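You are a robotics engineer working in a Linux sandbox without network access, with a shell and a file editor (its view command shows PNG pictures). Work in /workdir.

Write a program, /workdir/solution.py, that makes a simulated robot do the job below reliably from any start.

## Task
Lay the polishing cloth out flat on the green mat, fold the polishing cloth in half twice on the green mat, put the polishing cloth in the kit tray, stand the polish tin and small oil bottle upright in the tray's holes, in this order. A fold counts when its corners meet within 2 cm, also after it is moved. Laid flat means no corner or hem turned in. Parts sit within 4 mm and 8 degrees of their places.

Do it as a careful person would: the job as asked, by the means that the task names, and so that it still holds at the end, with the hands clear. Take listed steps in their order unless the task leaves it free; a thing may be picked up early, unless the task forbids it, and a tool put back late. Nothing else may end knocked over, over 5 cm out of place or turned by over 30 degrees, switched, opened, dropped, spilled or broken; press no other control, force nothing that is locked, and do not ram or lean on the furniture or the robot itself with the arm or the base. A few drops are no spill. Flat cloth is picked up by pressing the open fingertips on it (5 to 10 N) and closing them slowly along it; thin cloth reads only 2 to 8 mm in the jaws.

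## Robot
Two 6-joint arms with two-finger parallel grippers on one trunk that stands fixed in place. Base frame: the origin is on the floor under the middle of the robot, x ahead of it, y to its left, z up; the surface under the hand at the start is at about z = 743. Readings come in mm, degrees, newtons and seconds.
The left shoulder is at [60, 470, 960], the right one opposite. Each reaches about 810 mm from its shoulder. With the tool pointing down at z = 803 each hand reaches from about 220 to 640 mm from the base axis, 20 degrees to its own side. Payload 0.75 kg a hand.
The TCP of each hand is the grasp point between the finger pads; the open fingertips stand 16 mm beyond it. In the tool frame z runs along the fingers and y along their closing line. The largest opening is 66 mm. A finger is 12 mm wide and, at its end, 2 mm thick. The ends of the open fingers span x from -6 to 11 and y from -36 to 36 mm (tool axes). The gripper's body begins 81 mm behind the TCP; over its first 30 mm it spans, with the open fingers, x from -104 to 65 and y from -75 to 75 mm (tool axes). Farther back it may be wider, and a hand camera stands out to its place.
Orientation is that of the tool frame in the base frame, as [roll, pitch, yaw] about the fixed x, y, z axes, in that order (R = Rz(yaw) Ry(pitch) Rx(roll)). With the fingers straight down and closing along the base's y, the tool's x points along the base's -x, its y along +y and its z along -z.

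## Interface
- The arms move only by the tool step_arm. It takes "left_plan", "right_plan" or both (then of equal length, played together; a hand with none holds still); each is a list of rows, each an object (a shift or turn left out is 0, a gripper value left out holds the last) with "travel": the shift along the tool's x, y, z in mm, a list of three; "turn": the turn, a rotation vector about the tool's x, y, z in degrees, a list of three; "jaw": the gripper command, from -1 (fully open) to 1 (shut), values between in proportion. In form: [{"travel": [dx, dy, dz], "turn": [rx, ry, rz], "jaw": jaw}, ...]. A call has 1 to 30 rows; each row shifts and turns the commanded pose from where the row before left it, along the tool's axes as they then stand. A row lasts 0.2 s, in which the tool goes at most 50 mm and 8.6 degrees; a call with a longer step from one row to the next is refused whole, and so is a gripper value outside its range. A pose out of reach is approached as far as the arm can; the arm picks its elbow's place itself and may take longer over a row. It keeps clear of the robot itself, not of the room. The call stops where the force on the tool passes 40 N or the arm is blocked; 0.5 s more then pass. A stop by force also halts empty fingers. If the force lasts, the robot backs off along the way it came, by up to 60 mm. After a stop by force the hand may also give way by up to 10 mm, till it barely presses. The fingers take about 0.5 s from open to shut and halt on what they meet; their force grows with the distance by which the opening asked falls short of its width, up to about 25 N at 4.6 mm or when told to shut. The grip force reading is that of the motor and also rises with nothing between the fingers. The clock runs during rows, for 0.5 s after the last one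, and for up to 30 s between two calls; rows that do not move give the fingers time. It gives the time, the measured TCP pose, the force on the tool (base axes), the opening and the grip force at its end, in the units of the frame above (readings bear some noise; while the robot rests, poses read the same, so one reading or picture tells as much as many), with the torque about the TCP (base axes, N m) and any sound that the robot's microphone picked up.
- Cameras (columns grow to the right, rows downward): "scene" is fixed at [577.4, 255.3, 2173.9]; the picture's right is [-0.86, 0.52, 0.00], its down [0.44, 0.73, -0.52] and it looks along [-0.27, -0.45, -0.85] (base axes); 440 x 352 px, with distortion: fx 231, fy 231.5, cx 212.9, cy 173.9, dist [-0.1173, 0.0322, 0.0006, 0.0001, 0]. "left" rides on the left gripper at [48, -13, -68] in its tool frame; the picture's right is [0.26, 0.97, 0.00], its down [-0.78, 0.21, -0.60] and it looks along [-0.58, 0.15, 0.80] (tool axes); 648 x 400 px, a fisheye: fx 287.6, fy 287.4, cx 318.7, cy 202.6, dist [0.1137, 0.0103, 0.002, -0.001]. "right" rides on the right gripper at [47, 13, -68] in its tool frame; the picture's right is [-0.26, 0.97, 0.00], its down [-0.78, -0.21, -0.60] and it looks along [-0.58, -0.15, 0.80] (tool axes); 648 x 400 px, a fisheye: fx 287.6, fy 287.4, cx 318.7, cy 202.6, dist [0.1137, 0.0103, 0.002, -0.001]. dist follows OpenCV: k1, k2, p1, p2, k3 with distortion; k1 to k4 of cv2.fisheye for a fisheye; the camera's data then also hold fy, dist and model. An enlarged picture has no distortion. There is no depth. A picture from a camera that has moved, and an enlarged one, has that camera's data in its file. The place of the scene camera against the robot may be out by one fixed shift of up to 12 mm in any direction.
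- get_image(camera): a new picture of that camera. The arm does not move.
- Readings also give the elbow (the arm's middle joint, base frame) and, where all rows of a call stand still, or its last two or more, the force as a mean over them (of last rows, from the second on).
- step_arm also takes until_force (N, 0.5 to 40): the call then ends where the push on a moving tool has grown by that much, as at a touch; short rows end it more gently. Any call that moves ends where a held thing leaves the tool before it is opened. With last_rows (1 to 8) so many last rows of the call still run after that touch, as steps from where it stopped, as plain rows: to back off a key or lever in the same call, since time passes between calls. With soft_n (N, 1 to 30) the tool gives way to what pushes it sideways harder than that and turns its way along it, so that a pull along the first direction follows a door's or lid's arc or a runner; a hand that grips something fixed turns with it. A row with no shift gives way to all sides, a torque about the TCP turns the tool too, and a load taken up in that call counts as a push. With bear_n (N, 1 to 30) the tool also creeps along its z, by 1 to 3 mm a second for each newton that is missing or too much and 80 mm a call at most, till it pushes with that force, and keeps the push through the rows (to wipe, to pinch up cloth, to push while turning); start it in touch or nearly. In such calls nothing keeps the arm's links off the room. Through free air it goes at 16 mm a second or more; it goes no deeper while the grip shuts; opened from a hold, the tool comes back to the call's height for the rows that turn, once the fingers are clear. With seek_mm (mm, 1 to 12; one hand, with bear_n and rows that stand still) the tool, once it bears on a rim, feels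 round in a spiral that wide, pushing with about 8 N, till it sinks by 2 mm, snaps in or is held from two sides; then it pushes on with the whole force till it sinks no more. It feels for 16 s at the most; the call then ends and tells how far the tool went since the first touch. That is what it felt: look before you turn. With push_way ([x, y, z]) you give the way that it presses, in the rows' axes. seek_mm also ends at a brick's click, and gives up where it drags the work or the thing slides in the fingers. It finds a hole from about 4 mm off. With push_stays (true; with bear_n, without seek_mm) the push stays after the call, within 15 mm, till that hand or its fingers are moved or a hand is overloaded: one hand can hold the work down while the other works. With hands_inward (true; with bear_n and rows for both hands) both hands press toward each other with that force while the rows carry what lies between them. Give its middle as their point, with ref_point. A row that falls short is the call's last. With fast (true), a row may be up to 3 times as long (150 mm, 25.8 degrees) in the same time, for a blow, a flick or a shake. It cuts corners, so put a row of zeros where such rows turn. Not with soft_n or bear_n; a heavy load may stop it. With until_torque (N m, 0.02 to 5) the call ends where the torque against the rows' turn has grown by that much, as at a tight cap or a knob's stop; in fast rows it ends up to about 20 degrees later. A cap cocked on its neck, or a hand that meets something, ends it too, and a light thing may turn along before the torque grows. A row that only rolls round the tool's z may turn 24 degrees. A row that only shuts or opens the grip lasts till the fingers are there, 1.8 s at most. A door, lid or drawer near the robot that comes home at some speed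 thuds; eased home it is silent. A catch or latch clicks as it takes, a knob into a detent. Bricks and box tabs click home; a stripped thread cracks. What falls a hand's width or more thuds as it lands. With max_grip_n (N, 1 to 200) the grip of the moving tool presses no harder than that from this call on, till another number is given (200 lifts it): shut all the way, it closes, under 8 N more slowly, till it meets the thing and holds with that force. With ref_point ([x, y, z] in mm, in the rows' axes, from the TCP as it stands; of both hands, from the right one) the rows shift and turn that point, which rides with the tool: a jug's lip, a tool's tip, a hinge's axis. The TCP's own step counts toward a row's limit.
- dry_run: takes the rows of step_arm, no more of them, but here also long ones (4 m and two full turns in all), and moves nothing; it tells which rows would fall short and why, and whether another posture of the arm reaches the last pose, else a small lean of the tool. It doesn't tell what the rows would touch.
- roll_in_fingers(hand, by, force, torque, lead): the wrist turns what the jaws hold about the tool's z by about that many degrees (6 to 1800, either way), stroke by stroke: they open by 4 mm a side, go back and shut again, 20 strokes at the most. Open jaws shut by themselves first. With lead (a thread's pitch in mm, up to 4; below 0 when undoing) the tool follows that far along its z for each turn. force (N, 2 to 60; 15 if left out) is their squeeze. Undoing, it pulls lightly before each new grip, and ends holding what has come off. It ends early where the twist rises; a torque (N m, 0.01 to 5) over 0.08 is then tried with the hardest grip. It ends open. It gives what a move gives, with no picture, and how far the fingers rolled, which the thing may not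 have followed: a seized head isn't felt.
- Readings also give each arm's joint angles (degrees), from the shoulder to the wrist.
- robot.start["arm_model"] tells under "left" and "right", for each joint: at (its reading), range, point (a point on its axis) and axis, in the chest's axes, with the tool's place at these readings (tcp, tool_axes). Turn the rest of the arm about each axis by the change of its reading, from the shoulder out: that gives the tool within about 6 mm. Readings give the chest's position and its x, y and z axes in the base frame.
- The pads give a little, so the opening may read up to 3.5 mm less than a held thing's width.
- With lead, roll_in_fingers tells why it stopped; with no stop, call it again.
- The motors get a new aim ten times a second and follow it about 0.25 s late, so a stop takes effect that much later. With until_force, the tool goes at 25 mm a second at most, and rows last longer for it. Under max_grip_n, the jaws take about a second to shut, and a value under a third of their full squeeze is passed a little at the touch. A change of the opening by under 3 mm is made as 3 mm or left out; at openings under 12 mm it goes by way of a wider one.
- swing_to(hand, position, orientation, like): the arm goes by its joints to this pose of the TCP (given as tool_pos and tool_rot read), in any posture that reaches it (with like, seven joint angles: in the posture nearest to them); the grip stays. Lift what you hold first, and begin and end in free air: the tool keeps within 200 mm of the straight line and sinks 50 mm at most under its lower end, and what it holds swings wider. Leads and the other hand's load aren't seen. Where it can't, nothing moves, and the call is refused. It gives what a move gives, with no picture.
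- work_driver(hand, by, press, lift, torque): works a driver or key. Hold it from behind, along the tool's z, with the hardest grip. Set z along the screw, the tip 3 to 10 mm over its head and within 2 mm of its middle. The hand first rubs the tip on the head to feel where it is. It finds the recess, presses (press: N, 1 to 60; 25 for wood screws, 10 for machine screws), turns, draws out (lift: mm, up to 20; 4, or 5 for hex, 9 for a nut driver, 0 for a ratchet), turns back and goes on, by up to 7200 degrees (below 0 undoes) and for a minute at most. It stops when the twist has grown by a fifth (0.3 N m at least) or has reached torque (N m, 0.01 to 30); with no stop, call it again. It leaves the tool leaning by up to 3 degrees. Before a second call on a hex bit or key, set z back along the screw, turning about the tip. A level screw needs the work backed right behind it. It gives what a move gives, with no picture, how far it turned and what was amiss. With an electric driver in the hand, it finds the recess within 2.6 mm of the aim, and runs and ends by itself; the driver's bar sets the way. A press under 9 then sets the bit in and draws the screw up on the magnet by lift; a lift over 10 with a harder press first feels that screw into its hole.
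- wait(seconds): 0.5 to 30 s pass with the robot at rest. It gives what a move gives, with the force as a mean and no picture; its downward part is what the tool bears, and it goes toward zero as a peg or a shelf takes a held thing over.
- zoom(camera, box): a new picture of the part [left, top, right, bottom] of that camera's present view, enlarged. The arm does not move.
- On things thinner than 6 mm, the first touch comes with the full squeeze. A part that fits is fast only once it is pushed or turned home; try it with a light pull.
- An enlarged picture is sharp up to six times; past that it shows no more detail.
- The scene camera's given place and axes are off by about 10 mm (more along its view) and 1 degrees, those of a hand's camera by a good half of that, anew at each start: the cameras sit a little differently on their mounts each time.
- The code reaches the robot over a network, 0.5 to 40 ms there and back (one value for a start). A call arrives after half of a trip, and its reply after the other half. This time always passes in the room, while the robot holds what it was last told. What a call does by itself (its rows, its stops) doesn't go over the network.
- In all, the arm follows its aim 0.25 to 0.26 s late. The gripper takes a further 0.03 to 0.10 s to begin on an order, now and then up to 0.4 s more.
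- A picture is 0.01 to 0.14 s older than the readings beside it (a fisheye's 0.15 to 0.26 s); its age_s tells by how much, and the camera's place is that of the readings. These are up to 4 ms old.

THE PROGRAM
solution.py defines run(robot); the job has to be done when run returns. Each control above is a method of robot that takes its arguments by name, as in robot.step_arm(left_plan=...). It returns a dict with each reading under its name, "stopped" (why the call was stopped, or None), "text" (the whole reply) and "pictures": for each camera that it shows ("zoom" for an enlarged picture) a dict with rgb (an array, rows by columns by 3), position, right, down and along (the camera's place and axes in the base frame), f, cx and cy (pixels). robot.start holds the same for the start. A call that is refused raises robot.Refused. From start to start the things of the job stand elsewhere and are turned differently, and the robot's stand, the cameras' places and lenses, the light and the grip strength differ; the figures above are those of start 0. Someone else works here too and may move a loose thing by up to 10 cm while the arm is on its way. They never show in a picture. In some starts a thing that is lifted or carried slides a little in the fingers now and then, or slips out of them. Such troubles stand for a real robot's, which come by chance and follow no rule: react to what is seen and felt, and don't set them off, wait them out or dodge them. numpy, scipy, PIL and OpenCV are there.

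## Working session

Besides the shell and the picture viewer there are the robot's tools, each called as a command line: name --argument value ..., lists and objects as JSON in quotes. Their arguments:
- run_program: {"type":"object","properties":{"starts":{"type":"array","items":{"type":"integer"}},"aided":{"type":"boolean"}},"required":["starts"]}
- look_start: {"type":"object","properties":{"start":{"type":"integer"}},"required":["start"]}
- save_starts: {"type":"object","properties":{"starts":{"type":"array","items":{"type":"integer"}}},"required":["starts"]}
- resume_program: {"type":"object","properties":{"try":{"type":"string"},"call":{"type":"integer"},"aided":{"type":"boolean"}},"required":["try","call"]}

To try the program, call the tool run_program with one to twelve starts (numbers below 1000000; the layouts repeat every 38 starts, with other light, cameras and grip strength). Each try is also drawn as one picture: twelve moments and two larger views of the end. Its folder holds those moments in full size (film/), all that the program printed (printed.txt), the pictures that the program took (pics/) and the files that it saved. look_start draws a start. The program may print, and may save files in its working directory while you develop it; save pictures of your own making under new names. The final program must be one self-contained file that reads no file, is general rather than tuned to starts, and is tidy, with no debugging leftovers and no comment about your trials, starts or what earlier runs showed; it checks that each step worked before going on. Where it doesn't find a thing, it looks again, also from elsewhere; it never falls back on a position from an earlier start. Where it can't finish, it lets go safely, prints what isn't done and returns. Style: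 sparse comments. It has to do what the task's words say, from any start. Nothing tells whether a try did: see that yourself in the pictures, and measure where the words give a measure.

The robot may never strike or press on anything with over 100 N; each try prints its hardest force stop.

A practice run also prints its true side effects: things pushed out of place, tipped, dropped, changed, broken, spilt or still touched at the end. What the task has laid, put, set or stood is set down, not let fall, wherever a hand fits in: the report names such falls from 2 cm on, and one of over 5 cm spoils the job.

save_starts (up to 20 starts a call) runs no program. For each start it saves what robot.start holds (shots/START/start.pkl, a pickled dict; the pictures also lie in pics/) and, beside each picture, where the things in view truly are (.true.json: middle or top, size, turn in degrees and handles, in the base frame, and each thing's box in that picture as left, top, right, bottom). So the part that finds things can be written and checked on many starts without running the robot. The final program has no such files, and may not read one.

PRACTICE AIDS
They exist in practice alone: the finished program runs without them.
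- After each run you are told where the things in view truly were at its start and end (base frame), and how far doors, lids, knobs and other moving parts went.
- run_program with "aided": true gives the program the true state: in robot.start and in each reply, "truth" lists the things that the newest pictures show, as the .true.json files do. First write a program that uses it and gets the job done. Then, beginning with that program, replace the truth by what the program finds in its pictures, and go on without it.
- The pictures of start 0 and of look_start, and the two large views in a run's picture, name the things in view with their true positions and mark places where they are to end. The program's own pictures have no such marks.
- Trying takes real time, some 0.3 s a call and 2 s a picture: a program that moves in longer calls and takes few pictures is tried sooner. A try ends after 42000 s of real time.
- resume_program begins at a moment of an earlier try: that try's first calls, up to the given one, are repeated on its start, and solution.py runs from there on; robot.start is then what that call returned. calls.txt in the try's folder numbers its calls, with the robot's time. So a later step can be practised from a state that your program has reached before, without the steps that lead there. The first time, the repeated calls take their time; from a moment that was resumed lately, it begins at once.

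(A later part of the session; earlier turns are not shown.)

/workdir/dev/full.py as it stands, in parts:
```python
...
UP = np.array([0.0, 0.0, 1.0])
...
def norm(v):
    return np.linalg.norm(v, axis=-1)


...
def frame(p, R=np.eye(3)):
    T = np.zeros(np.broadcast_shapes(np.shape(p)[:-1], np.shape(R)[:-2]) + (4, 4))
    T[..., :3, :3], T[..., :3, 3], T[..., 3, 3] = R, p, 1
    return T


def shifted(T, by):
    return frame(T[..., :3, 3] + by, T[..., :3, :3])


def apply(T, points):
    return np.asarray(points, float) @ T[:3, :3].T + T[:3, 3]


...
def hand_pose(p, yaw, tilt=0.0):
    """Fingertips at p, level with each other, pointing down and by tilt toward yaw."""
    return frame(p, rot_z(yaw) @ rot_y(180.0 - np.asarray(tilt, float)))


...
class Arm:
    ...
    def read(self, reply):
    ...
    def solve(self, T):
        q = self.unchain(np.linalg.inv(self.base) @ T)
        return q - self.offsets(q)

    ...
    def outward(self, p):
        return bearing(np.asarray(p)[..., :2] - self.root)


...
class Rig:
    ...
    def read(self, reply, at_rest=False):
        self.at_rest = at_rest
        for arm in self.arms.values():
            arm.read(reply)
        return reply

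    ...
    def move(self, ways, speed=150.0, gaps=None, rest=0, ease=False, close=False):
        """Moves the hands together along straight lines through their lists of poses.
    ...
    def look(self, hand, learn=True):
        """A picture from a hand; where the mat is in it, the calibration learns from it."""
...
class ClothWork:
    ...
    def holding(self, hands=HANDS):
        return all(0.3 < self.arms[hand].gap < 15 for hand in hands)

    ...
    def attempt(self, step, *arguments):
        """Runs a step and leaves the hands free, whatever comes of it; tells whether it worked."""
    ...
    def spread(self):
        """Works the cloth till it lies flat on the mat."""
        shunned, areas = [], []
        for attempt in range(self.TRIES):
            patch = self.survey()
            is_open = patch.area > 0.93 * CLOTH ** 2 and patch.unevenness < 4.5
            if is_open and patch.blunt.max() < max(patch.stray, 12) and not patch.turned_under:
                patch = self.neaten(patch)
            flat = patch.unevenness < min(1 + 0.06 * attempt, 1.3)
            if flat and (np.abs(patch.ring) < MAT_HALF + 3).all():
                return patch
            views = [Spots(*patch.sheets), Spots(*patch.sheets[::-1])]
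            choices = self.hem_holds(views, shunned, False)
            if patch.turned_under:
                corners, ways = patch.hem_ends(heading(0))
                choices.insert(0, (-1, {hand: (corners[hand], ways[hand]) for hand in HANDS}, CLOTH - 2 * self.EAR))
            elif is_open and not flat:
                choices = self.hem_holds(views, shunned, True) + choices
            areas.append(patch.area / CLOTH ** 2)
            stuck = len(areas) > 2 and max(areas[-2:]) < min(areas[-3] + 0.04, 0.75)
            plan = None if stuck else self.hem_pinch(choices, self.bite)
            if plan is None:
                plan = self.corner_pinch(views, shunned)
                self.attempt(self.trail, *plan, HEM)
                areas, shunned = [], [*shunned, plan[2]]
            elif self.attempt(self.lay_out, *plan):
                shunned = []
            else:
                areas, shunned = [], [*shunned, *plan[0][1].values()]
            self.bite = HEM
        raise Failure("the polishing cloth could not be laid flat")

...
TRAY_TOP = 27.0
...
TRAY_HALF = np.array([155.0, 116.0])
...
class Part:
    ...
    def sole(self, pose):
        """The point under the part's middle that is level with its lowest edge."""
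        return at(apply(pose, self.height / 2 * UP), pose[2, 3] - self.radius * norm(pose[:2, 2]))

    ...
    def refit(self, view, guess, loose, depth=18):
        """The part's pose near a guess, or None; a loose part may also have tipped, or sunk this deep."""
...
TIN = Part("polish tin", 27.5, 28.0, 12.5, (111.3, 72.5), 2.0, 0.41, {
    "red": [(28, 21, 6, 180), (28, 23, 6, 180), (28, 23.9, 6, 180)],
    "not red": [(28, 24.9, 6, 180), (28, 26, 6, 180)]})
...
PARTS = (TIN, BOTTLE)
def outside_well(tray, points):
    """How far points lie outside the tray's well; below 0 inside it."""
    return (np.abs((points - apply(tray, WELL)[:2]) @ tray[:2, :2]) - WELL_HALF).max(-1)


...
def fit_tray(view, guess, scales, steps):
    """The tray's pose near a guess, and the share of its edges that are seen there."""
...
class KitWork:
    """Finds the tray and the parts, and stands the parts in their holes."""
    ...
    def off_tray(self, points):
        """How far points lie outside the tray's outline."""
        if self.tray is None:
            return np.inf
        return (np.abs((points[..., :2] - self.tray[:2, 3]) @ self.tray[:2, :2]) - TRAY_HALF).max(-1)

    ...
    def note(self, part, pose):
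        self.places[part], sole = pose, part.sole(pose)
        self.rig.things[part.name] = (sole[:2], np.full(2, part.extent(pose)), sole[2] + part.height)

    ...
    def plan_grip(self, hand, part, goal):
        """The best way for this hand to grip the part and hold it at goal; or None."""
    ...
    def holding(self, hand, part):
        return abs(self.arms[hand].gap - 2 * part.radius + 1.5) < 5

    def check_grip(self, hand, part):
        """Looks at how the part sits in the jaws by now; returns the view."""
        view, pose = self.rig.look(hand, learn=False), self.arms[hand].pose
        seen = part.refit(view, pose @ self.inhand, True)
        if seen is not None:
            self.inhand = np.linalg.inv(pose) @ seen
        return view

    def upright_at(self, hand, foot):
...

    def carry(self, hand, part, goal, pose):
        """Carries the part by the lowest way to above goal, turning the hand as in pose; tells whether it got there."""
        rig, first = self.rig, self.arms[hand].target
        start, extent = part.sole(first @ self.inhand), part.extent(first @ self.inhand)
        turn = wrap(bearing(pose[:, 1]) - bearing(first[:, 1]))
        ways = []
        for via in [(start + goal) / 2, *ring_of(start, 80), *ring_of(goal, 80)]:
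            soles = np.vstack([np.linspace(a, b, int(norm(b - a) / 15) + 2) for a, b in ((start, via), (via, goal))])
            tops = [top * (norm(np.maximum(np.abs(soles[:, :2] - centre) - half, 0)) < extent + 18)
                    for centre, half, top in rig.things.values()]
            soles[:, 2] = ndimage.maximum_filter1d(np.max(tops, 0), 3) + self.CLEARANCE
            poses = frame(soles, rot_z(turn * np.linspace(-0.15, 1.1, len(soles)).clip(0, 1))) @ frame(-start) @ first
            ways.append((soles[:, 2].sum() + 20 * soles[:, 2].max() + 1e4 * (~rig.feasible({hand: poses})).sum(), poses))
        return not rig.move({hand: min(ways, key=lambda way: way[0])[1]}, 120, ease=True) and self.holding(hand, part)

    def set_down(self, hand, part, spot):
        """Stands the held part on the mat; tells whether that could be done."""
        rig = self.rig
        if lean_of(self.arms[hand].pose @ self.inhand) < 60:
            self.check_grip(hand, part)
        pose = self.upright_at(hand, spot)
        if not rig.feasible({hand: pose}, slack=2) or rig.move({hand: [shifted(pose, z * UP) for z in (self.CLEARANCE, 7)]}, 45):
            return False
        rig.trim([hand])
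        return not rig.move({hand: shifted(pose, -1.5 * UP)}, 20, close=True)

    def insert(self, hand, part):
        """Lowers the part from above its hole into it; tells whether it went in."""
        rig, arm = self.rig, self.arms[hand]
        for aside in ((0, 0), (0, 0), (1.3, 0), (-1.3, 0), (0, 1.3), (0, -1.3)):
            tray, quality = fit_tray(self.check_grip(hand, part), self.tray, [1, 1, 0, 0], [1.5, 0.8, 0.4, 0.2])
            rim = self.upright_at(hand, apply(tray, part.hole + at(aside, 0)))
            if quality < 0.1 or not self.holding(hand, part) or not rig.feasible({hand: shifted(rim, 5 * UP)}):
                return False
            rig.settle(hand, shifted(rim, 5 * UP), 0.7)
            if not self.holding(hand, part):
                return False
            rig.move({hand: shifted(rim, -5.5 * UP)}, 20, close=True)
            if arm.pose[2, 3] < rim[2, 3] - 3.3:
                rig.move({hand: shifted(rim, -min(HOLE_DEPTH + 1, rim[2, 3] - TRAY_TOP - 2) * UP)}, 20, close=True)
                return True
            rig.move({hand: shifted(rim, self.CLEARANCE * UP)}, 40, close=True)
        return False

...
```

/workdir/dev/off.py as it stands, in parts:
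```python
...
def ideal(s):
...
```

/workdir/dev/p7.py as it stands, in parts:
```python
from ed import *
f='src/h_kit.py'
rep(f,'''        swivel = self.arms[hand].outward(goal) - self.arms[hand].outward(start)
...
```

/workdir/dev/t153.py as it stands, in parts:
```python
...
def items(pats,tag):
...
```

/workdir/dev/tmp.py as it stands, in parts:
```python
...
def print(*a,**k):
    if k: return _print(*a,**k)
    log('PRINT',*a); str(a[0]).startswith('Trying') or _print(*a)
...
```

```bash
cd /workdir; python3 - <<'P'
def rep(f,a,b,n=1):
    s=open(f).read(); assert s.count(a)==n,(f,a,s.count(a)); open(f,'w').write(s.replace(a,b))
h='src/h_kit.py'; c='src/f_cloth.py'
rep(h,'''    def check_grip(self, hand, part):
        """Looks at how the part sits in the jaws by now; returns the view."""
        view, pose = self.rig.look(hand, learn=False), self.arms[hand].pose
        seen = part.refit(view, pose @ self.inhand, True)
        if seen is not None:
            self.inhand = np.linalg.inv(pose) @ seen
        return view
''','''    def check_grip(self, hand, part):
        """How the part sits in the jaws by now, and the view that shows it."""
        view, pose = self.rig.look(hand, learn=False), self.arms[hand].pose
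        seen = part.refit(view, pose @ self.inhand, True, min(part.height - 10, 36))
        return self.inhand if seen is None else np.linalg.inv(pose) @ seen, view
''')
rep(h,'''    def carry(self, hand, part, goal, pose):
        """Carries the part by the lowest way to above goal, turning the hand as in pose; tells whether it got there."""
''','''    def lowest_way(self, hand, part, goal, pose):
        """The hand's poses on the lowest way for the held part to above goal, turning as in pose."""
''')
rep(h,'''        return not rig.move({hand: min(ways, key=lambda way: way[0])[1]}, 120, ease=True) and self.holding(hand, part)
''','''        return min(ways, key=lambda way: way[0])[1]

    def carry(self, hand, part, goal, pose):
        """Carries the part to above goal; tells whether it got there.

        A part that has slid down would drag the tray along, so at each rim it is looked at and raised by as much."""
        poses = self.lowest_way(hand, part, goal, pose)
        soles = np.array([part.sole(T @ self.inhand) for T in poses])
        on_rim = np.maximum(self.off_tray(soles), -outside_well(self.tray, soles[:, :2])) < part.radius - 2
        halts = np.flatnonzero(on_rim[1:-1] & ~on_rim[:-2]) + 1
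        for first, last in zip([0, *halts], [*halts, len(poses)]):
            inhand = self.check_grip(hand, part)[0] if first else self.inhand
            slide = max(soles[first, 2] - part.sole(poses[first] @ inhand)[2], 0)
            if self.rig.move({hand: shifted(poses[first:last + 1], slide * UP)}, 120, ease=True) or not self.holding(hand, part):
                return False
        return True
''')
rep(h,'''            self.check_grip(hand, part)
        pose = self.upright_at''','''            self.inhand, _ = self.check_grip(hand, part)
        pose = self.upright_at''')
rep(h,'''            tray, quality = fit_tray(self.check_grip(hand, part), self.tray,''','''            self.inhand, view = self.check_grip(hand, part)
            tray, quality = fit_tray(view, self.tray,''')
rep(c,'''        shunned, areas = [], []
''','''        shunned, areas, misses = [], [], 0
''')
rep(c,'''            stuck = len(areas) > 2 and''','''            stuck = misses > 2 or len(areas) > 2 and''')
rep(c,'''                areas, shunned = [], [*shunned, plan[2]]
            elif self.attempt(self.lay_out, *plan):
                shunned = []
            else:
                areas, shunned = [], [*shunned, *plan[0][1].values()]
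''','''                shunned, areas, misses = [*shunned, plan[2]], [], 0
            elif self.attempt(self.lay_out, *plan):
                shunned, misses = [], 0
            else:
                shunned, areas, misses = [*shunned, *plan[0][1].values()], [], misses + 1
''')
P
./build.sh; grep -n "check_grip" dev/full.py; cd dev; cat > t212.py <<'P'
from off import *
for s in(0,1,2,3,5,8,28,29,30,32,35,36):
    try: rig=ideal(s)
    except Exception as e: continue
    if rig is None: continue
    k=KitWork(rig); k.tray=frame([-40,-385.,0]); rig.things['tray']=(k.tray[:2,3],TRAY_HALF-12,TRAY_TOP); out=[]
    for part in PARTS:
      for slid in(0,30):
        if part is TIN and slid: continue
        k.note(TIN,frame(apply(k.tray,TIN.hole)-14*UP)); k.note(part,frame(k.relay)); goal=apply(k.tray,part.hole)
        e=k.plan_grip('right',part,goal); a=rig.arms['right']; a.goal=a.solve(e.pick); a.joints=a.goal
        rig.things.pop(part.name); k.inhand=np.linalg.inv(a.pose)@frame(k.relay); log=[]
        def follow(j,g=None,p=0): a.goal=a.joints=j['right'][-1]; log.append((len(j['right']),*((a.pose@k.inhand)[:3,3]).round().astype(int).tolist())); return ''
        rig.follow=follow; k.holding=lambda *x:True
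        k.check_grip=lambda h,p:(np.linalg.inv(a.pose)@shifted(a.pose@k.inhand,-slid*UP),None)
        try: ok=k.carry('right',part,goal,e.drop)
        except Failure as f: ok=f
        out.append((ok,log[:]))
        if slid:
            log.clear(); k.inhand=k.check_grip(0,0)[0]; slid=0
            try: ok=k.carry('right',part,k.relay,hand_pose(k.relay,a.outward(k.relay)))
            except Failure as f: ok=f
            out.append((ok,len(log)))
    print(s,out)
P
python3 t212.py | tr -d ' '
```

```text
1985:    def check_grip(self, hand, part):
2021:            inhand = self.check_grip(hand, part)[0] if first else self.inhand
2031:            self.inhand, _ = self.check_grip(hand, part)
2042:            self.inhand, view = self.check_grip(hand, part)
0[(True,[(19,41,-246,49),(7,71,-312,49)]),(True,[(19,-47,-265,49),(9,19,-379,49),(8,71,-467,49)]),(True,[(19,-47,-265,49),(10,19,-379,79),(8,71,-467,79)]),(True,2)]
1[(True,[(13,42,-248,49),(6,71,-312,49)]),(True,[(13,-14,-268,49),(12,25,-440,49),(6,71,-467,49)]),(True,[(13,-14,-268,49),(13,25,-440,79),(6,71,-467,79)]),(True,2)]
2[(True,[(17,71,-246,49),(6,71,-312,49)]),(True,[(16,-40,-257,49),(9,23,-375,49),(8,71,-467,49)]),(True,[(16,-40,-257,49),(10,23,-375,79),(8,71,-467,79)]),(True,2)]
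3[(True,[(12,13,-244,49),(7,71,-312,49)]),(True,[(11,-26,-264,49),(8,20,-371,49),(8,71,-467,49)]),(True,[(11,-26,-264,49),(10,20,-371,79),(8,71,-467,79)]),(True,2)]
5[(True,[(19,41,-246,49),(7,71,-312,49)]),(True,[(19,-47,-265,49),(9,19,-379,49),(8,71,-467,49)]),(True,[(19,-47,-265,49),(10,19,-379,79),(8,71,-467,79)]),(True,2)]
8[(True,[(17,71,-246,49),(6,71,-312,49)]),(True,[(16,-40,-257,49),(9,23,-375,49),(8,71,-467,49)]),(True,[(16,-40,-257,49),(10,23,-375,79),(8,71,-467,79)]),(True,2)]
28[(True,[(18,43,-247,49),(6,71,-312,49)]),(True,[(17,-28,-269,49),(12,25,-440,49),(6,71,-467,49)]),(True,[(17,-28,-269,49),(13,25,-440,79),(6,71,-467,79)]),(True,2)]
30[(True,[(13,42,-248,49),(6,71,-312,49)]),(True,[(13,-14,-268,49),(12,25,-440,49),(6,71,-467,49)]),(True,[(13,-14,-268,49),(13,25,-440,79),(6,71,-467,79)]),(True,2)]
32[(True,[(20,44,-244,49),(7,71,-312,49)]),(True,[(19,-25,-267,49),(12,25,-440,49),(6,71,-467,49)]),(True,[(19,-25,-267,49),(13,25,-440,79),(6,71,-467,79)]),(True,2)]
35[(True,[(20,44,-244,49),(7,71,-312,49)]),(True,[(19,-25,-267,49),(12,25,-440,49),(6,71,-467,49)]),(True,[(19,-25,-267,49),(13,25,-440,79),(6,71,-467,79)]),(True,2)]
36[(True,[(15,71,-246,49),(6,71,-312,49)]),(True,[(14,-53,-264,49),(10,25,-391,49),(7,71,-467,49)]),(True,[(14,-53,-264,49),(11,25,-391,79),(7,71,-467,79)]),(True,2)]
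```

```bash
cd /workdir; sed -i 's/True, min(part.height - 10, 36))/True, depth=36)/' src/h_kit.py; ./build.sh && cp dev/full.py solution.py && cp solution.py dev/sol_200.py; diff dev/sol_199.py solution.py | grep -c '^[<>]'; grep -n "misses" solution.py | cut -c1-140
```

```text
50
825:        """For each pose, the share of the points that its camera misses, with the other arm at joints."""
1513:        shunned, areas, misses = [], [], 0
1530:            stuck = misses > 2 or len(areas) > 2 and max(areas[-2:]) < min(areas[-3] + 0.04, 0.75)
1535:                shunned, areas, misses = [*shunned, plan[2]], [], 0
1537:                shunned, misses = [], 0
1539:                shunned, areas, misses = [*shunned, *plan[0][1].values()], [], misses + 1
```

run_program --starts '[228,229,230,231,232,233,234,235,236,237]' --aided false

```text
start 228: the program ran to its end; ended at 2442 s after 1603 calls; force stops 0; side effects: none; picture: runs/200_start228/film.png
truly, at the start (base frame, mm): polishing cloth middle [527.0, -31.0, 758.0], its own corners [[487.0, 74.0, 751.0], [524.0, -35.0, 744.0], [611.0, -105.0, 747.0], [472.0, 26.0, 749.0]], 24% lying open; green mat top [493.0, -19.0, 743.0], turned -90.0 degrees; kit tray top [414.0, -404.0, 745.0], turned -90.0 degrees; polish tin middle [313.0, 280.0, 754.0], turned -92.0 degrees; small oil bottle middle [448.0, 271.0, 777.0], turned 172.0 degrees; kit tray middle [453.0, -404.0, 755.0], turned -90.0 degrees
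truly, at the end (base frame, mm): polishing cloth middle [420.0, -399.0, 750.0], its own corners [[502.0, -325.0, 749.0], [499.0, -323.0, 751.0], [507.0, -327.0, 751.0], [505.0, -334.0, 746.0]], 26% lying open; green mat top [493.0, -19.0, 743.0], turned -90.0 degrees; kit tray top [414.0, -404.0, 745.0], turned -90.0 degrees; polish tin middle [564.0, -331.0, 770.0], turned -146.0 degrees; small oil bottle middle [564.0, -486.0, 793.0], turned 74.0 degrees; kit tray middle [453.0, -404.0, 755.0], turned -90.0 degrees; four-slot shelf middle [483.0, 680.0, 746.0], turned -90.0 degrees; teal dowel middle [402.0, -749.0, 783.0], turned -90.0 degrees; teal dowel middle [440.0, -749.0, 783.0], turned -90.0 degrees
Trying again: the corners of a fold did not meet
Trying again: the corners of a fold did not meet
Trying again: the corners of a fold did not meet
Trying again: the corners of a fold did not meet
Trying again: the cloth slipped, or an arm was stopped
Trying again: the corners of a fold did not meet

start 229: the program ran to its end; ended at 676 s after 457 calls; force stops 0; side effects: none; picture: runs/200_start229/film.png
truly, at the start (base frame, mm): polishing cloth middle [370.0, 15.0, 760.0], its own corners [[332.0, 120.0, 744.0], [368.0, 17.0, 744.0], [432.0, -127.0, 744.0], [307.0, 67.0, 744.0]], 27% lying open; green mat top [393.0, 81.0, 743.0], turned -90.0 degrees; kit tray top [314.0, -304.0, 745.0], turned -90.0 degrees; polish tin middle [351.0, 391.0, 754.0], turned -119.0 degrees; small oil bottle middle [595.0, 386.0, 777.0], turned -56.0 degrees; four-slot shelf middle [383.0, 780.0, 746.0], turned -90.0 degrees; kit tray middle [353.0, -304.0, 755.0], turned -90.0 degrees; three-slot shelf middle [473.0, 780.0, 746.0], turned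 -90.0 degrees; sample fob middle [554.0, 766.0, 760.0], turned -90.0 degrees; sample fob middle [554.0, 719.0, 760.0], turned -90.0 degrees; sample holder middle [578.0, 790.0, 748.0], turned -90.0 degrees; yellow sample disc middle [602.0, 731.0, 773.0], turned -90.0 degrees; red sample disc middle [602.0, 789.0, 773.0], turned -90.0 degrees
truly, at the end (base frame, mm): polishing cloth middle [326.0, -307.0, 749.0], its own corners [[255.0, -220.0, 748.0], [260.0, -219.0, 750.0], [255.0, -219.0, 751.0], [254.0, -229.0, 746.0]], 25% lying open; green mat top [393.0, 81.0, 743.0], turned -90.0 degrees; kit tray top [315.0, -303.0, 745.0], turned -90.0 degrees; polish tin middle [464.0, -232.0, 770.0], turned 171.0 degrees; small oil bottle middle [464.0, -385.0, 793.0], turned -150.0 degrees; kit tray middle [354.0, -303.0, 755.0], turned -90.0 degrees; teal dowel middle [340.0, -649.0, 783.0], turned -90.0 degrees; teal dowel middle [378.0, -649.0, 783.0], turned -90.0 degrees; teal dowel middle [302.0, -649.0, 783.0], turned -90.0 degrees; teal dowel middle [416.0, -649.0, 783.0], turned -90.0 degrees; teal dowel middle [454.0, -649.0, 783.0], turned -90.0 degrees; dowel holder middle [378.0, -649.0, 751.0], turned -90.0 degrees

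start 230: the program ran to its end; ended at 1220 s after 809 calls; force stops 0; side effects: none; picture: runs/200_start230/film.png
truly, at the start (base frame, mm): polishing cloth middle [461.0, 38.0, 761.0], its own corners [[397.0, 115.0, 745.0], [430.0, 17.0, 744.0], [559.0, -60.0, 744.0], [391.0, 71.0, 749.0]], 19% lying open; green mat top [443.0, 31.0, 743.0], turned -90.0 degrees; kit tray top [364.0, -354.0, 745.0], turned -90.0 degrees; polish tin middle [328.0, 341.0, 754.0], turned 94.0 degrees; small oil bottle middle [399.0, 339.0, 777.0], turned 99.0 degrees; kit tray middle [403.0, -354.0, 755.0], turned -90.0 degrees
truly, at the end (base frame, mm): polishing cloth middle [371.0, -347.0, 749.0], its own corners [[297.0, -262.0, 761.0], [308.0, -259.0, 747.0], [301.0, -262.0, 748.0], [298.0, -268.0, 748.0]], 26% lying open; green mat top [443.0, 31.0, 743.0], turned -90.0 degrees; kit tray top [364.0, -354.0, 745.0], turned -90.0 degrees; polish tin middle [513.0, -282.0, 770.0], turned -18.0 degrees; small oil bottle middle [515.0, -436.0, 793.0], turned 10.0 degrees; kit tray middle [403.0, -354.0, 755.0], turned -90.0 degrees; teal dowel middle [352.0, -699.0, 783.0], turned -90.0 degrees; teal dowel middle [390.0, -699.0, 783.0], turned -90.0 degrees; teal dowel middle [428.0, -699.0, 783.0], turned -90.0 degrees; teal dowel middle [466.0, -699.0, 783.0], turned -90.0 degrees; dowel holder middle [428.0, -699.0, 751.0], turned -90.0 degrees; teal dowel middle [504.0, -699.0, 783.0], turned -90.0 degrees; four-slot shelf middle [433.0, 730.0, 746.0], turned -90.0 degrees
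Trying again: the cloth slipped, or an arm was stopped
Trying again: the cloth slipped, or an arm was stopped

start 231: the program ran to its end; ended at 2594 s after 1741 calls; force stops 1, the hardest at 55 N; side effects: none; picture: runs/200_start231/film.png
truly, at the start (base frame, mm): polishing cloth middle [380.0, 110.0, 761.0], its own corners [[317.0, 189.0, 744.0], [388.0, 115.0, 744.0], [488.0, 10.0, 744.0], [319.0, 130.0, 748.0]], 21% lying open; green mat top [443.0, 131.0, 743.0], turned -90.0 degrees; kit tray top [364.0, -254.0, 745.0], turned -90.0 degrees; polish tin middle [497.0, 422.0, 754.0], turned 90.0 degrees; small oil bottle middle [262.0, 423.0, 777.0], turned -114.0 degrees; kit tray middle [403.0, -254.0, 755.0], turned -90.0 degrees
truly, at the end (base frame, mm): polishing cloth middle [378.0, -247.0, 750.0], its own corners [[305.0, -162.0, 751.0], [305.0, -165.0, 748.0], [305.0, -170.0, 746.0], [306.0, -160.0, 755.0]], 25% lying open; green mat top [443.0, 131.0, 743.0], turned -90.0 degrees; kit tray top [367.0, -258.0, 745.0], turned -88.0 degrees; polish tin middle [514.0, -182.0, 770.0], turned 4.0 degrees; small oil bottle middle [520.0, -335.0, 793.0], turned -171.0 degrees; kit tray middle [406.0, -257.0, 755.0], turned -88.0 degrees; teal dowel middle [352.0, -599.0, 783.0], turned -90.0 degrees; teal dowel middle [390.0, -599.0, 783.0], turned -90.0 degrees; teal dowel middle [428.0, -599.0, 783.0], turned -90.0 degrees; teal dowel middle [466.0, -599.0, 783.0], turned -90.0 degrees; dowel holder middle [428.0, -599.0, 751.0], turned -90.0 degrees; teal dowel middle [504.0, -599.0, 783.0], turned -90.0 degrees
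Trying again: the corners of a fold did not meet
Trying again: the corners of a fold did not meet

start 232: the program ran to its end; ended at 1099 s after 716 calls; force stops 0; side effects: none; picture: runs/200_start232/film.png
truly, at the start (base frame, mm): polishing cloth middle [576.0, -12.0, 758.0], its own corners [[541.0, 92.0, 748.0], [565.0, -12.0, 744.0], [678.0, -125.0, 745.0], [504.0, 33.0, 744.0]], 26% lying open; green mat top [493.0, -19.0, 743.0], turned -90.0 degrees; kit tray top [414.0, -404.0, 745.0], turned -90.0 degrees; polish tin middle [419.0, 273.0, 754.0], turned 114.0 degrees; small oil bottle middle [293.0, 301.0, 777.0], turned 128.0 degrees; kit tray middle [453.0, -404.0, 755.0], turned -90.0 degrees
truly, at the end (base frame, mm): polishing cloth middle [421.0, -400.0, 749.0], its own corners [[506.0, -326.0, 750.0], [506.0, -329.0, 756.0], [506.0, -334.0, 748.0], [502.0, -329.0, 749.0]], 26% lying open; green mat top [493.0, -19.0, 743.0], turned -90.0 degrees; kit tray top [415.0, -404.0, 745.0], turned -90.0 degrees; polish tin middle [565.0, -333.0, 770.0], turned 42.0 degrees; small oil bottle middle [565.0, -487.0, 793.0], turned 45.0 degrees; kit tray middle [454.0, -404.0, 755.0], turned -90.0 degrees; four-slot shelf middle [483.0, 680.0, 746.0], turned -90.0 degrees; teal dowel middle [402.0, -749.0, 783.0], turned -90.0 degrees; teal dowel middle [440.0, -749.0, 783.0], turned -90.0 degrees

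start 233: the program ran to its end; ended at 856 s after 546 calls; force stops 0; side effects: none; picture: runs/200_start233/film.png
truly, at the start (base frame, mm): polishing cloth middle [582.0, -43.0, 759.0], its own corners [[525.0, 72.0, 744.0], [584.0, -44.0, 744.0], [669.0, -143.0, 744.0], [479.0, -66.0, 744.0]], 30% lying open; green mat top [493.0, -19.0, 743.0], turned -90.0 degrees; kit tray top [414.0, -404.0, 745.0], turned -90.0 degrees; polish tin middle [427.0, 292.0, 754.0], turned 145.0 degrees; small oil bottle middle [528.0, 276.0, 777.0], turned 164.0 degrees; kit tray middle [453.0, -404.0, 755.0], turned -90.0 degrees
truly, at the end (base frame, mm): polishing cloth middle [424.0, -401.0, 749.0], its own corners [[512.0, -334.0, 747.0], [510.0, -336.0, 746.0], [515.0, -341.0, 746.0], [511.0, -335.0, 759.0]], 26% lying open; green mat top [493.0, -19.0, 743.0], turned -90.0 degrees; kit tray top [414.0, -404.0, 745.0], turned -90.0 degrees; polish tin middle [565.0, -333.0, 770.0], turned 104.0 degrees; small oil bottle middle [564.0, -487.0, 793.0], turned 67.0 degrees; kit tray middle [453.0, -404.0, 755.0], turned -90.0 degrees; four-slot shelf middle [483.0, 680.0, 746.0], turned -90.0 degrees; teal dowel middle [402.0, -749.0, 783.0], turned -90.0 degrees; teal dowel middle [440.0, -749.0, 783.0], turned -90.0 degrees
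Trying again: the pinch at the hems left the lower layer behind

start 234: the program ran to its end; ended at 4094 s after 2546 calls; force stops 0; side effects: none; picture: runs/200_start234/film.png
truly, at the start (base frame, mm): polishing cloth middle [494.0, 169.0, 757.0], its own corners [[416.0, 234.0, 744.0], [474.0, 151.0, 744.0], [638.0, 132.0, 747.0], [410.0, 172.0, 744.0]], 25% lying open; green mat top [443.0, 131.0, 743.0], turned -90.0 degrees; kit tray top [364.0, -254.0, 745.0], turned -90.0 degrees; polish tin middle [304.0, 443.0, 754.0], turned -39.0 degrees; small oil bottle middle [390.0, 459.0, 777.0], turned -9.0 degrees; kit tray middle [403.0, -254.0, 755.0], turned -90.0 degrees
truly, at the end (base frame, mm): polishing cloth middle [374.0, -242.0, 750.0], its own corners [[298.0, -169.0, 750.0], [314.0, -156.0, 753.0], [300.0, -156.0, 758.0], [297.0, -161.0, 758.0]], 26% lying open; green mat top [443.0, 131.0, 743.0], turned -90.0 degrees; kit tray top [364.0, -254.0, 745.0], turned -90.0 degrees; polish tin middle [515.0, -183.0, 770.0], turned -84.0 degrees; small oil bottle middle [512.0, -336.0, 793.0], turned -106.0 degrees; kit tray middle [403.0, -254.0, 755.0], turned -90.0 degrees; teal dowel middle [352.0, -599.0, 783.0], turned -90.0 degrees; teal dowel middle [390.0, -599.0, 783.0], turned -90.0 degrees; teal dowel middle [428.0, -599.0, 783.0], turned -90.0 degrees; teal dowel middle [466.0, -599.0, 783.0], turned -90.0 degrees; dowel holder middle [428.0, -599.0, 751.0], turned -90.0 degrees; teal dowel middle [504.0, -599.0, 783.0], turned -90.0 degrees
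Trying again: the pinch at the hems left the lower layer behind
Trying again: the corners of a fold did not meet
Trying again: the pinch at the hems left the lower layer behind
Trying again: no clear way for the arms
Trying again: no clear way for the arms
Trying again: the folds came apart on the way into the tray
Trying again: the corners of a fold did not meet
Trying again: the corners of a fold did not meet
Trying again: the pinch at the hems left the lower layer behind
Trying again: the cloth slipped, or an arm was stopped
Trying again: the corners of a fold did not meet

start 235: the program ran to its end; ended at 1617 s after 1052 calls; force stops 0; side effects: none; picture: runs/200_start235/film.png
truly, at the start (base frame, mm): polishing cloth middle [419.0, -140.0, 759.0], its own corners [[383.0, -40.0, 744.0], [418.0, -135.0, 744.0], [520.0, -235.0, 744.0], [349.0, -121.0, 744.0]], 27% lying open; green mat top [393.0, -69.0, 743.0], turned -90.0 degrees; kit tray top [314.0, -454.0, 745.0], turned -90.0 degrees; polish tin middle [251.0, 242.0, 754.0], turned 137.0 degrees; small oil bottle middle [504.0, 246.0, 777.0], turned 69.0 degrees; kit tray middle [353.0, -454.0, 755.0], turned -90.0 degrees
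truly, at the end (base frame, mm): polishing cloth middle [319.0, -452.0, 749.0], its own corners [[407.0, -384.0, 747.0], [407.0, -392.0, 747.0], [410.0, -386.0, 754.0], [406.0, -381.0, 750.0]], 26% lying open; green mat top [393.0, -69.0, 743.0], turned -90.0 degrees; kit tray top [315.0, -453.0, 745.0], turned -90.0 degrees; polish tin middle [466.0, -382.0, 770.0], turned -174.0 degrees; small oil bottle middle [465.0, -536.0, 793.0], turned -28.0 degrees; kit tray middle [354.0, -453.0, 755.0], turned -90.0 degrees; four-slot shelf middle [383.0, 630.0, 746.0], turned -90.0 degrees; sample fob middle [554.0, 569.0, 760.0], turned -90.0 degrees; three-slot shelf middle [473.0, 630.0, 746.0], turned -90.0 degrees; yellow sample disc middle [602.0, 581.0, 773.0], turned -90.0 degrees; sample fob middle [554.0, 616.0, 760.0], turned -90.0 degrees; red sample disc middle [602.0, 639.0, 773.0], turned -90.0 degrees; sample holder middle [578.0, 640.0, 748.0], turned -90.0 degrees
Trying again: the cloth did not come to lie in the tray
Trying again: the cloth did not come to lie in the tray
Trying again: the cloth slipped, or an arm was stopped

start 236: the program ran to its end; ended at 3092 s after 1872 calls; force stops 0; side effects: none; picture: runs/200_start236/film.png
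truly, at the start (base frame, mm): polishing cloth middle [484.0, -50.0, 760.0], its own corners [[455.0, 39.0, 744.0], [505.0, -62.0, 744.0], [557.0, -161.0, 744.0], [366.0, -62.0, 744.0]], 26% lying open; green mat top [443.0, 31.0, 743.0], turned -90.0 degrees; kit tray top [364.0, -354.0, 745.0], turned -90.0 degrees; polish tin middle [623.0, 334.0, 754.0], turned 159.0 degrees; small oil bottle middle [382.0, 341.0, 777.0], turned 97.0 degrees; kit tray middle [403.0, -354.0, 755.0], turned -90.0 degrees
truly, at the end (base frame, mm): polishing cloth middle [382.0, -352.0, 750.0], its own corners [[312.0, -267.0, 746.0], [311.0, -266.0, 747.0], [305.0, -267.0, 749.0], [320.0, -289.0, 748.0]], 26% lying open; green mat top [443.0, 31.0, 743.0], turned -90.0 degrees; kit tray top [364.0, -354.0, 745.0], turned -90.0 degrees; polish tin middle [514.0, -283.0, 770.0], turned 122.0 degrees; small oil bottle middle [515.0, -437.0, 793.0], turned 2.0 degrees; kit tray middle [403.0, -354.0, 755.0], turned -90.0 degrees; teal dowel middle [352.0, -699.0, 783.0], turned -90.0 degrees; teal dowel middle [390.0, -699.0, 783.0], turned -90.0 degrees; teal dowel middle [428.0, -699.0, 783.0], turned -90.0 degrees; teal dowel middle [466.0, -699.0, 783.0], turned -90.0 degrees; dowel holder middle [428.0, -699.0, 751.0], turned -90.0 degrees; teal dowel middle [504.0, -699.0, 783.0], turned -90.0 degrees; four-slot shelf middle [433.0, 730.0, 746.0], turned -90.0 degrees
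Trying again: the cloth slipped, or an arm was stopped
Trying again: the pinch at the hems left the lower layer behind
Trying again: the pinch at the hems left the lower layer behind
Trying again: the corners of a fold did not meet
Trying again: the pinch at the hems left the lower layer behind
Trying again: the cloth slipped, or an arm was stopped
Trying again: the corners of a fold did not meet
Trying again: the pinch at the hems left the lower layer behind
Trying again: the pinch at the hems left the lower layer behind

start 237: the program ran to its end; ended at 792 s after 491 calls; force stops 0; side effects: none; picture: runs/200_start237/film.png
truly, at the start (base frame, mm): polishing cloth middle [453.0, 56.0, 759.0], its own corners [[372.0, 121.0, 744.0], [456.0, 43.0, 744.0], [599.0, 23.0, 753.0], [383.0, 73.0, 768.0]], 25% lying open; green mat top [443.0, 31.0, 743.0], turned -90.0 degrees; kit tray top [364.0, -354.0, 745.0], turned -90.0 degrees; polish tin middle [422.0, 354.0, 754.0], turned -35.0 degrees; small oil bottle middle [260.0, 338.0, 777.0], turned 52.0 degrees; kit tray middle [403.0, -354.0, 755.0], turned -90.0 degrees
truly, at the end (base frame, mm): polishing cloth middle [370.0, -348.0, 749.0], its own corners [[304.0, -261.0, 751.0], [306.0, -259.0, 751.0], [295.0, -262.0, 753.0], [299.0, -268.0, 746.0]], 26% lying open; green mat top [443.0, 31.0, 743.0], turned -90.0 degrees; kit tray top [364.0, -354.0, 745.0], turned -90.0 degrees; polish tin middle [513.0, -282.0, 770.0], turned -106.0 degrees; small oil bottle middle [514.0, -436.0, 793.0], turned -27.0 degrees; kit tray middle [403.0, -354.0, 755.0], turned -90.0 degrees; teal dowel middle [352.0, -699.0, 783.0], turned -90.0 degrees; teal dowel middle [390.0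, -699.0, 783.0], turned -90.0 degrees; teal dowel middle [428.0, -699.0, 783.0], turned -90.0 degrees; teal dowel middle [466.0, -699.0, 783.0], turned -90.0 degrees; dowel holder middle [428.0, -699.0, 751.0], turned -90.0 degrees; teal dowel middle [504.0, -699.0, 783.0], turned -90.0 degrees; four-slot shelf middle [433.0, 730.0, 746.0], turned -90.0 degrees
Trying again: the pinch at the hems left the lower layer behind
```

```bash
cd /workdir; cat > dev/judge2.py <<'P'
import numpy as np, itertools
D={228:([[502,-325,749],[499,-323,751],[507,-327,751],[505,-334,746]],(414,-404,-90),(564,-331),(564,-486)),
229:([[255,-220,748],[260,-219,750],[255,-219,751],[254,-229,746]],(315,-303,-90),(464,-232),(464,-385)),
230:([[297,-262,761],[308,-259,747],[301,-262,748],[298,-268,748]],(364,-354,-90),(513,-282),(515,-436)),
231:([[305,-162,751],[305,-165,748],[305,-170,746],[306,-160,755]],(367,-258,-88),(514,-182),(520,-335)),
232:([[506,-326,750],[506,-329,756],[506,-334,748],[502,-329,749]],(415,-404,-90),(565,-333),(565,-487)),
233:([[512,-334,747],[510,-336,746],[515,-341,746],[511,-335,759]],(414,-404,-90),(565,-333),(564,-487)),
234:([[298,-169,750],[314,-156,753],[300,-156,758],[297,-161,758]],(364,-254,-90),(515,-183),(512,-336)),
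235:([[407,-384,747],[407,-392,747],[410,-386,754],[406,-381,750]],(315,-453,-90),(466,-382),(465,-536)),
236:([[312,-267,746],[311,-266,747],[305,-267,749],[320,-289,748]],(364,-354,-90),(514,-283),(515,-437)),
237:([[304,-261,751],[306,-259,751],[295,-262,753],[299,-268,746]],(364,-354,-90),(513,-282),(514,-436))}
for s,(c,t,a,b) in D.items():
    c=np.array(c,float); th=np.radians(t[2]+90); R=np.array([[np.cos(th),np.sin(th)],[-np.sin(th),np.cos(th)]])
    print(s,round(max(np.linalg.norm(p-q) for p,q in itertools.combinations(c,2)),1),(R@(np.array(a)-t[:2])).round(1),(R@(np.array(b)-t[:2])).round(1))
P
python3 dev/judge2.py; for s in 234 236; do ls runs/200_start$s/pics/*.png | xargs -n1 basename | sed 's/.png//' | sort -n | tail -62 | awk -F_ '{printf "%d%s ",$1,substr($2,1,1)}'; echo; done; for d in runs/199_* runs/200_*; do echo -n "$(basename $d | cut -c10-):$(wc -l < $d/calls.txt):$(date -r $d/film.png +%H:%M) "; done
```

```text
228 13.5 [150.  73.] [150. -82.]
229 12.3 [149.  71.] [149. -82.]
230 18.1 [149.  72.] [151. -82.]
231 13.5 [149.6  70.8] [150.2 -82.3]
232 9.4 [150.  71.] [150. -83.]
233 14.9 [151.  71.] [150. -83.]
234 20.8 [151.  71.] [148. -82.]
235 11.4 [151.  71.] [150. -83.]
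236 26.6 [150.  71.] [151. -83.]
237 12.4 [149.  72.] [150. -82.]
2387z 2388z 2397l 2398r 2399z 2400z 2403l 2404r 2419l 2420r 2421z 2422z 2426l 2427r 2451l 2452r 2453z 2454z 2470l 2471r 2472z 2473z 2477r 2478z 2481r 2495r 2496z 2499r 2500z 2503r 2504z 2508l 2509z 2514l 2523l 2532r 2533z 2537r 2546r 2549r 2558r 2559z 2562r 2563z 2566r 2567z 2571l 2572z 2576l 2582l 2590r 2591z 2595r 2601r 2604r 2607r 2617r 2618z 2621r 2622z 2625r 2626z 
1706r 1710l 1711r 1712z 1713z 1717l 1718r 1741l 1742r 1745l 1746r 1747z 1748z 1764l 1765r 1766z 1767z 1771r 1772z 1775r 1788r 1789z 1792r 1793z 1796r 1797z 1801l 1802z 1807l 1816l 1825r 1826z 1832r 1845r 1846z 1849r 1850z 1854r 1860r 1863r 1873r 1874z 1877r 1878z 1881r 1882z 1886l 1887z 1891l 1899l 1907r 1908z 1912r 1921r 1924r 1927r 1938r 1939z 1942r 1943z 1946r 1947z 
218:410:00:00 219:567:00:00 220:2250:00:00 221:441:00:00 222:388:00:00 223:428:00:00 224:399:00:00 225:443:00:00 226:1868:00:00 227:489:00:00 228:1603:00:00 229:457:00:00 230:809:00:00 231:1741:00:00 232:716:00:00 233:546:00:00 234:2546:00:00 235:1052:00:00 236:1872:00:00 237:491:00:00 
```

```bash
cd /workdir; sed -n '/^class Patch/,$p' src/e_clothsight.py; sed -n 1,40p src/e_clothsight.py
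```

```text
class Patch:
    """The cloth as a four-sided patch, from maps that share their origin."""

    def __init__(self, sheets):
        whole = copy.copy(sheets[0])
        whole.cloth = np.any([sheet.cloth for sheet in sheets], 0)
        whole.cloth &= ~np.any([shrink(sheet.bare, 1) for sheet in sheets], 0)
        whole.hem = np.max([sheet.hem for sheet in sheets], 0)
        ring, inward = whole.outline()
        box = cv2.boxPoints(cv2.minAreaRect(ring.astype(np.float32)))
        self.corners = box[np.argsort(bearing(box - box.mean(0)))].astype(float)
        for _ in range(2):
            nearest = np.argmin(self.depths(ring), 1)
            if np.bincount(nearest, minlength=4).min() > 20:
                lines = np.array([cv2.fitLine(ring[nearest == side].astype(np.float32), cv2.DIST_L1, 0, 0.01, 0.01)[:, 0]
                                  for side in range(4)], float)
                lines = np.c_[perp(lines[:, :2]), -(perp(lines[:, :2]) * lines[:, 2:]).sum(1)]
                meets = np.cross(np.roll(lines, 1, 0), lines)
                if np.abs(meets[:, 2]).min() > 0.7:
                    self.corners = meets[:, :2] / meets[:, 2:]
        self.sheets = sheets
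        self.ring = ring
        self.centre = self.corners.mean(0)
        self.middles = (np.roll(self.corners, -1, 0) + self.corners) / 2
        self.middles += np.diag(self.depths(ring[cKDTree(ring).query(self.middles)[1]]))[:, None] * self.inward
        self.sides = norm(np.roll(self.corners, -1, 0) - self.corners)
        self.skew = np.subtract(*norm(self.corners[:2] - self.corners[2:]))
        self.area = whole.cloth.sum()
        tips = np.array([self.depths(ring[near])[:, [k, k - 1]] for k, near in enumerate(cKDTree(ring).query(self.corners, 56)[1])])
        self.blunt = (tips.sum(2).min(1) - tips.min(1).sum(1)) / np.sqrt(2)
        self.ragged = np.abs(self.depths(ring).min(1)).max()
        hem = whole.sample(whole.hem, ring + np.arange(0, 6)[:, None, None] * inward).max(0) > 0.4
        self.hemmed = np.bincount(nearest, hem, 4) / (np.bincount(nearest, minlength=4) + 1e-9)
        marks = np.any([shrink(sheet.cloth, 4) & (sheet.hem > 0.7) for sheet in sheets], 0)
        strays = np.sort(self.depths(np.argwhere(whole.cloth & marks) + whole.origin).min(1))
        self.stray = strays[-15] if len(strays) > 15 else 0.0

    @property
    def inward(self):
        return perp(unit(np.roll(self.corners, -1, 0) - self.corners))

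    def hem_ends(self, way):
        """For each hand, its corner of the side that faces this way, and the ways inward and along the side."""
        side = np.argmin(self.inward @ way)
        corners = dict(zip(HANDS, sorted(self.corners[[side, side - 3]], key=lambda corner: -corner[1])))
        return corners, {hand: np.array([self.inward[side], unit(corners[OTHER[hand]] - corners[hand])]) for hand in HANDS}

    def depths(self, points):
        """How far inside each of the sides the points lie."""
        return ((points[:, None] - self.corners) * self.inward).sum(-1)

    @property
    def unevenness(self):
        """Below 1 if the cloth lies open with no corner or hem turned in."""
        return max((CLOTH - self.sides.min()) / 14, self.blunt.max() / 6.5, self.ragged / 14,
                   (1 - self.hemmed.min()) / 0.4, self.stray / 13)

    @property
    def turned_under(self):
        """Whether the cloth lies open but for a hem that has gone under it from end to end."""
        return self.area > 0.8 * CLOTH ** 2 and self.hemmed.min() < 0.3 and max(self.ragged, self.stray) < 20

    def open_corner(self, way, side):
        """The corner on one side of a fold that opens this way, and the ways out: from the crease, and aside."""
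        onward = self.inward[np.argmax(self.inward @ way)]
        ways = np.array([onward, -side * perp(onward)])
        return self.corners[np.argmax(self.corners @ ways.sum(0))], ways

    def mismatch(self, way, side, bend):
        """How far apart the layers' corners lie at an open corner, as the last two maps show it.

        Where the length in the crease's bend is known, that and the top layer give the hidden bottom layer's."""
        corner, ways = self.open_corner(way, side)
        tips = np.array([sheet.tips(corner, ways) for sheet in self.sheets[-2:]])
        eyes = np.array([sheet.view.pose[:3, 3] for sheet in self.sheets[-2:]])[:, None]
        slopes = (eyes[..., :2] - tips) / eyes[..., 2:]
        heights = np.clip(((tips[0] - tips[1]) * (slopes[1] - slopes[0])).sum(1) / norm(slopes[1] - slopes[0]) ** 2, 0, 40)[:, None]
        tips = np.c_[(tips + heights * slopes).mean(0), heights + ClothMap.LEVEL]
        if bend:
            lengths = self.depths(np.array([corner, tips[0, :2]]))[:, np.argmax(self.inward @ way)]
            tips = np.vstack([tips, at(corner + [CLOTH - bend - lengths.sum(), -3] @ ways, ClothMap.LEVEL)])
        return norm(tips[:, None] - tips).max()

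    def disorder(self, way, sides, bend=None):
        """How far apart a fold's corners lie, by what shows of them and by the shape of the whole."""
        excess = self.sides - np.where(self.sides > 0.75 * CLOTH, CLOTH + 1, CLOTH / 2 + 3)
        return max(1.6 * np.ptp([0, *excess]), 1.6 * self.blunt.max(), *(self.mismatch(way, side, bend) for side in sides))
# ---------------------------------------------------------------- seeing the cloth

def hem_share(over_red, over_blue, cloth):
    """From 0 to 1, how far colours lie toward the hem's from any blend of the cloth's and the mat's."""
    if not cloth.any():
        return np.zeros_like(over_red)
    colours = unit(np.exp(-np.stack([over_red, np.zeros_like(over_red), over_blue], -1)))
    normal = unit(np.cross(np.median(colours[cloth], 0), np.exp(-np.insert(MAT_CHROMA, 1, 0))))
    return np.clip((colours @ normal.astype(np.float32) - 0.035) / 0.06, 0, 1)


class ClothMap:
    """A view laid onto the mat's plane at 1 mm a pixel, with the cloth and its hem marked."""

    HALF = 360
    LEVEL = 2.0

    def __init__(self, view, centre=(0, 0)):
        self.view = view
        self.origin = np.round(centre[:2]) - self.HALF
        places = np.moveaxis(np.mgrid[:2 * self.HALF, :2 * self.HALF], 0, -1) + self.origin
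        pixels = view.project(np.dstack([places, np.full(places.shape[:2], self.LEVEL)])).astype(np.float32)
        layers = np.dstack([view.over_red, view.over_blue, view.light]).astype(np.float32)
        over_red, over_blue, self.light = cv2.split(cv2.remap(layers, pixels, None, cv2.INTER_LINEAR))
        warm = (over_blue - over_red > 0.72) & (over_red < 0.1) & (self.light > 2.9)
        yellow = warm & (over_blue > 0.85) & (over_red > -0.35)
        wood = grow(shrink((over_blue + 0.8 * over_red < 0.43) & (over_red < -0.05), 3), 3)
        labels, count = ndimage.label(warm & ~wood & grow(yellow, 9))
        votes = np.bincount(labels[yellow], minlength=count + 1)
        self.cloth = (votes > max(150, 0.02 * votes.max()))[labels]
        self.bare = ~self.cloth & (self.light > 2.9) & ((over_red > 0.3) | (self.light > 4.3))
        self.area = self.cloth.sum()
        self.hem = hem_share(over_red, over_blue, self.cloth) * grow(self.cloth, 1)

    def sample(self, layer, points):
        index = np.moveaxis(np.asarray(points) - self.origin, -1, 0)
        return ndimage.map_coordinates(np.asarray(layer, np.float32), index, order=1)

    def points(self):
        return np.argwhere(self.cloth) + self.origin
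```

save_starts --starts '[234,236]'

```text
shots/234: start.pkl, pics/000_scene.true.json, pics/000_right.true.json, pics/000_left.true.json
shots/236: start.pkl, pics/000_scene.true.json, pics/000_right.true.json, pics/000_left.true.json
```

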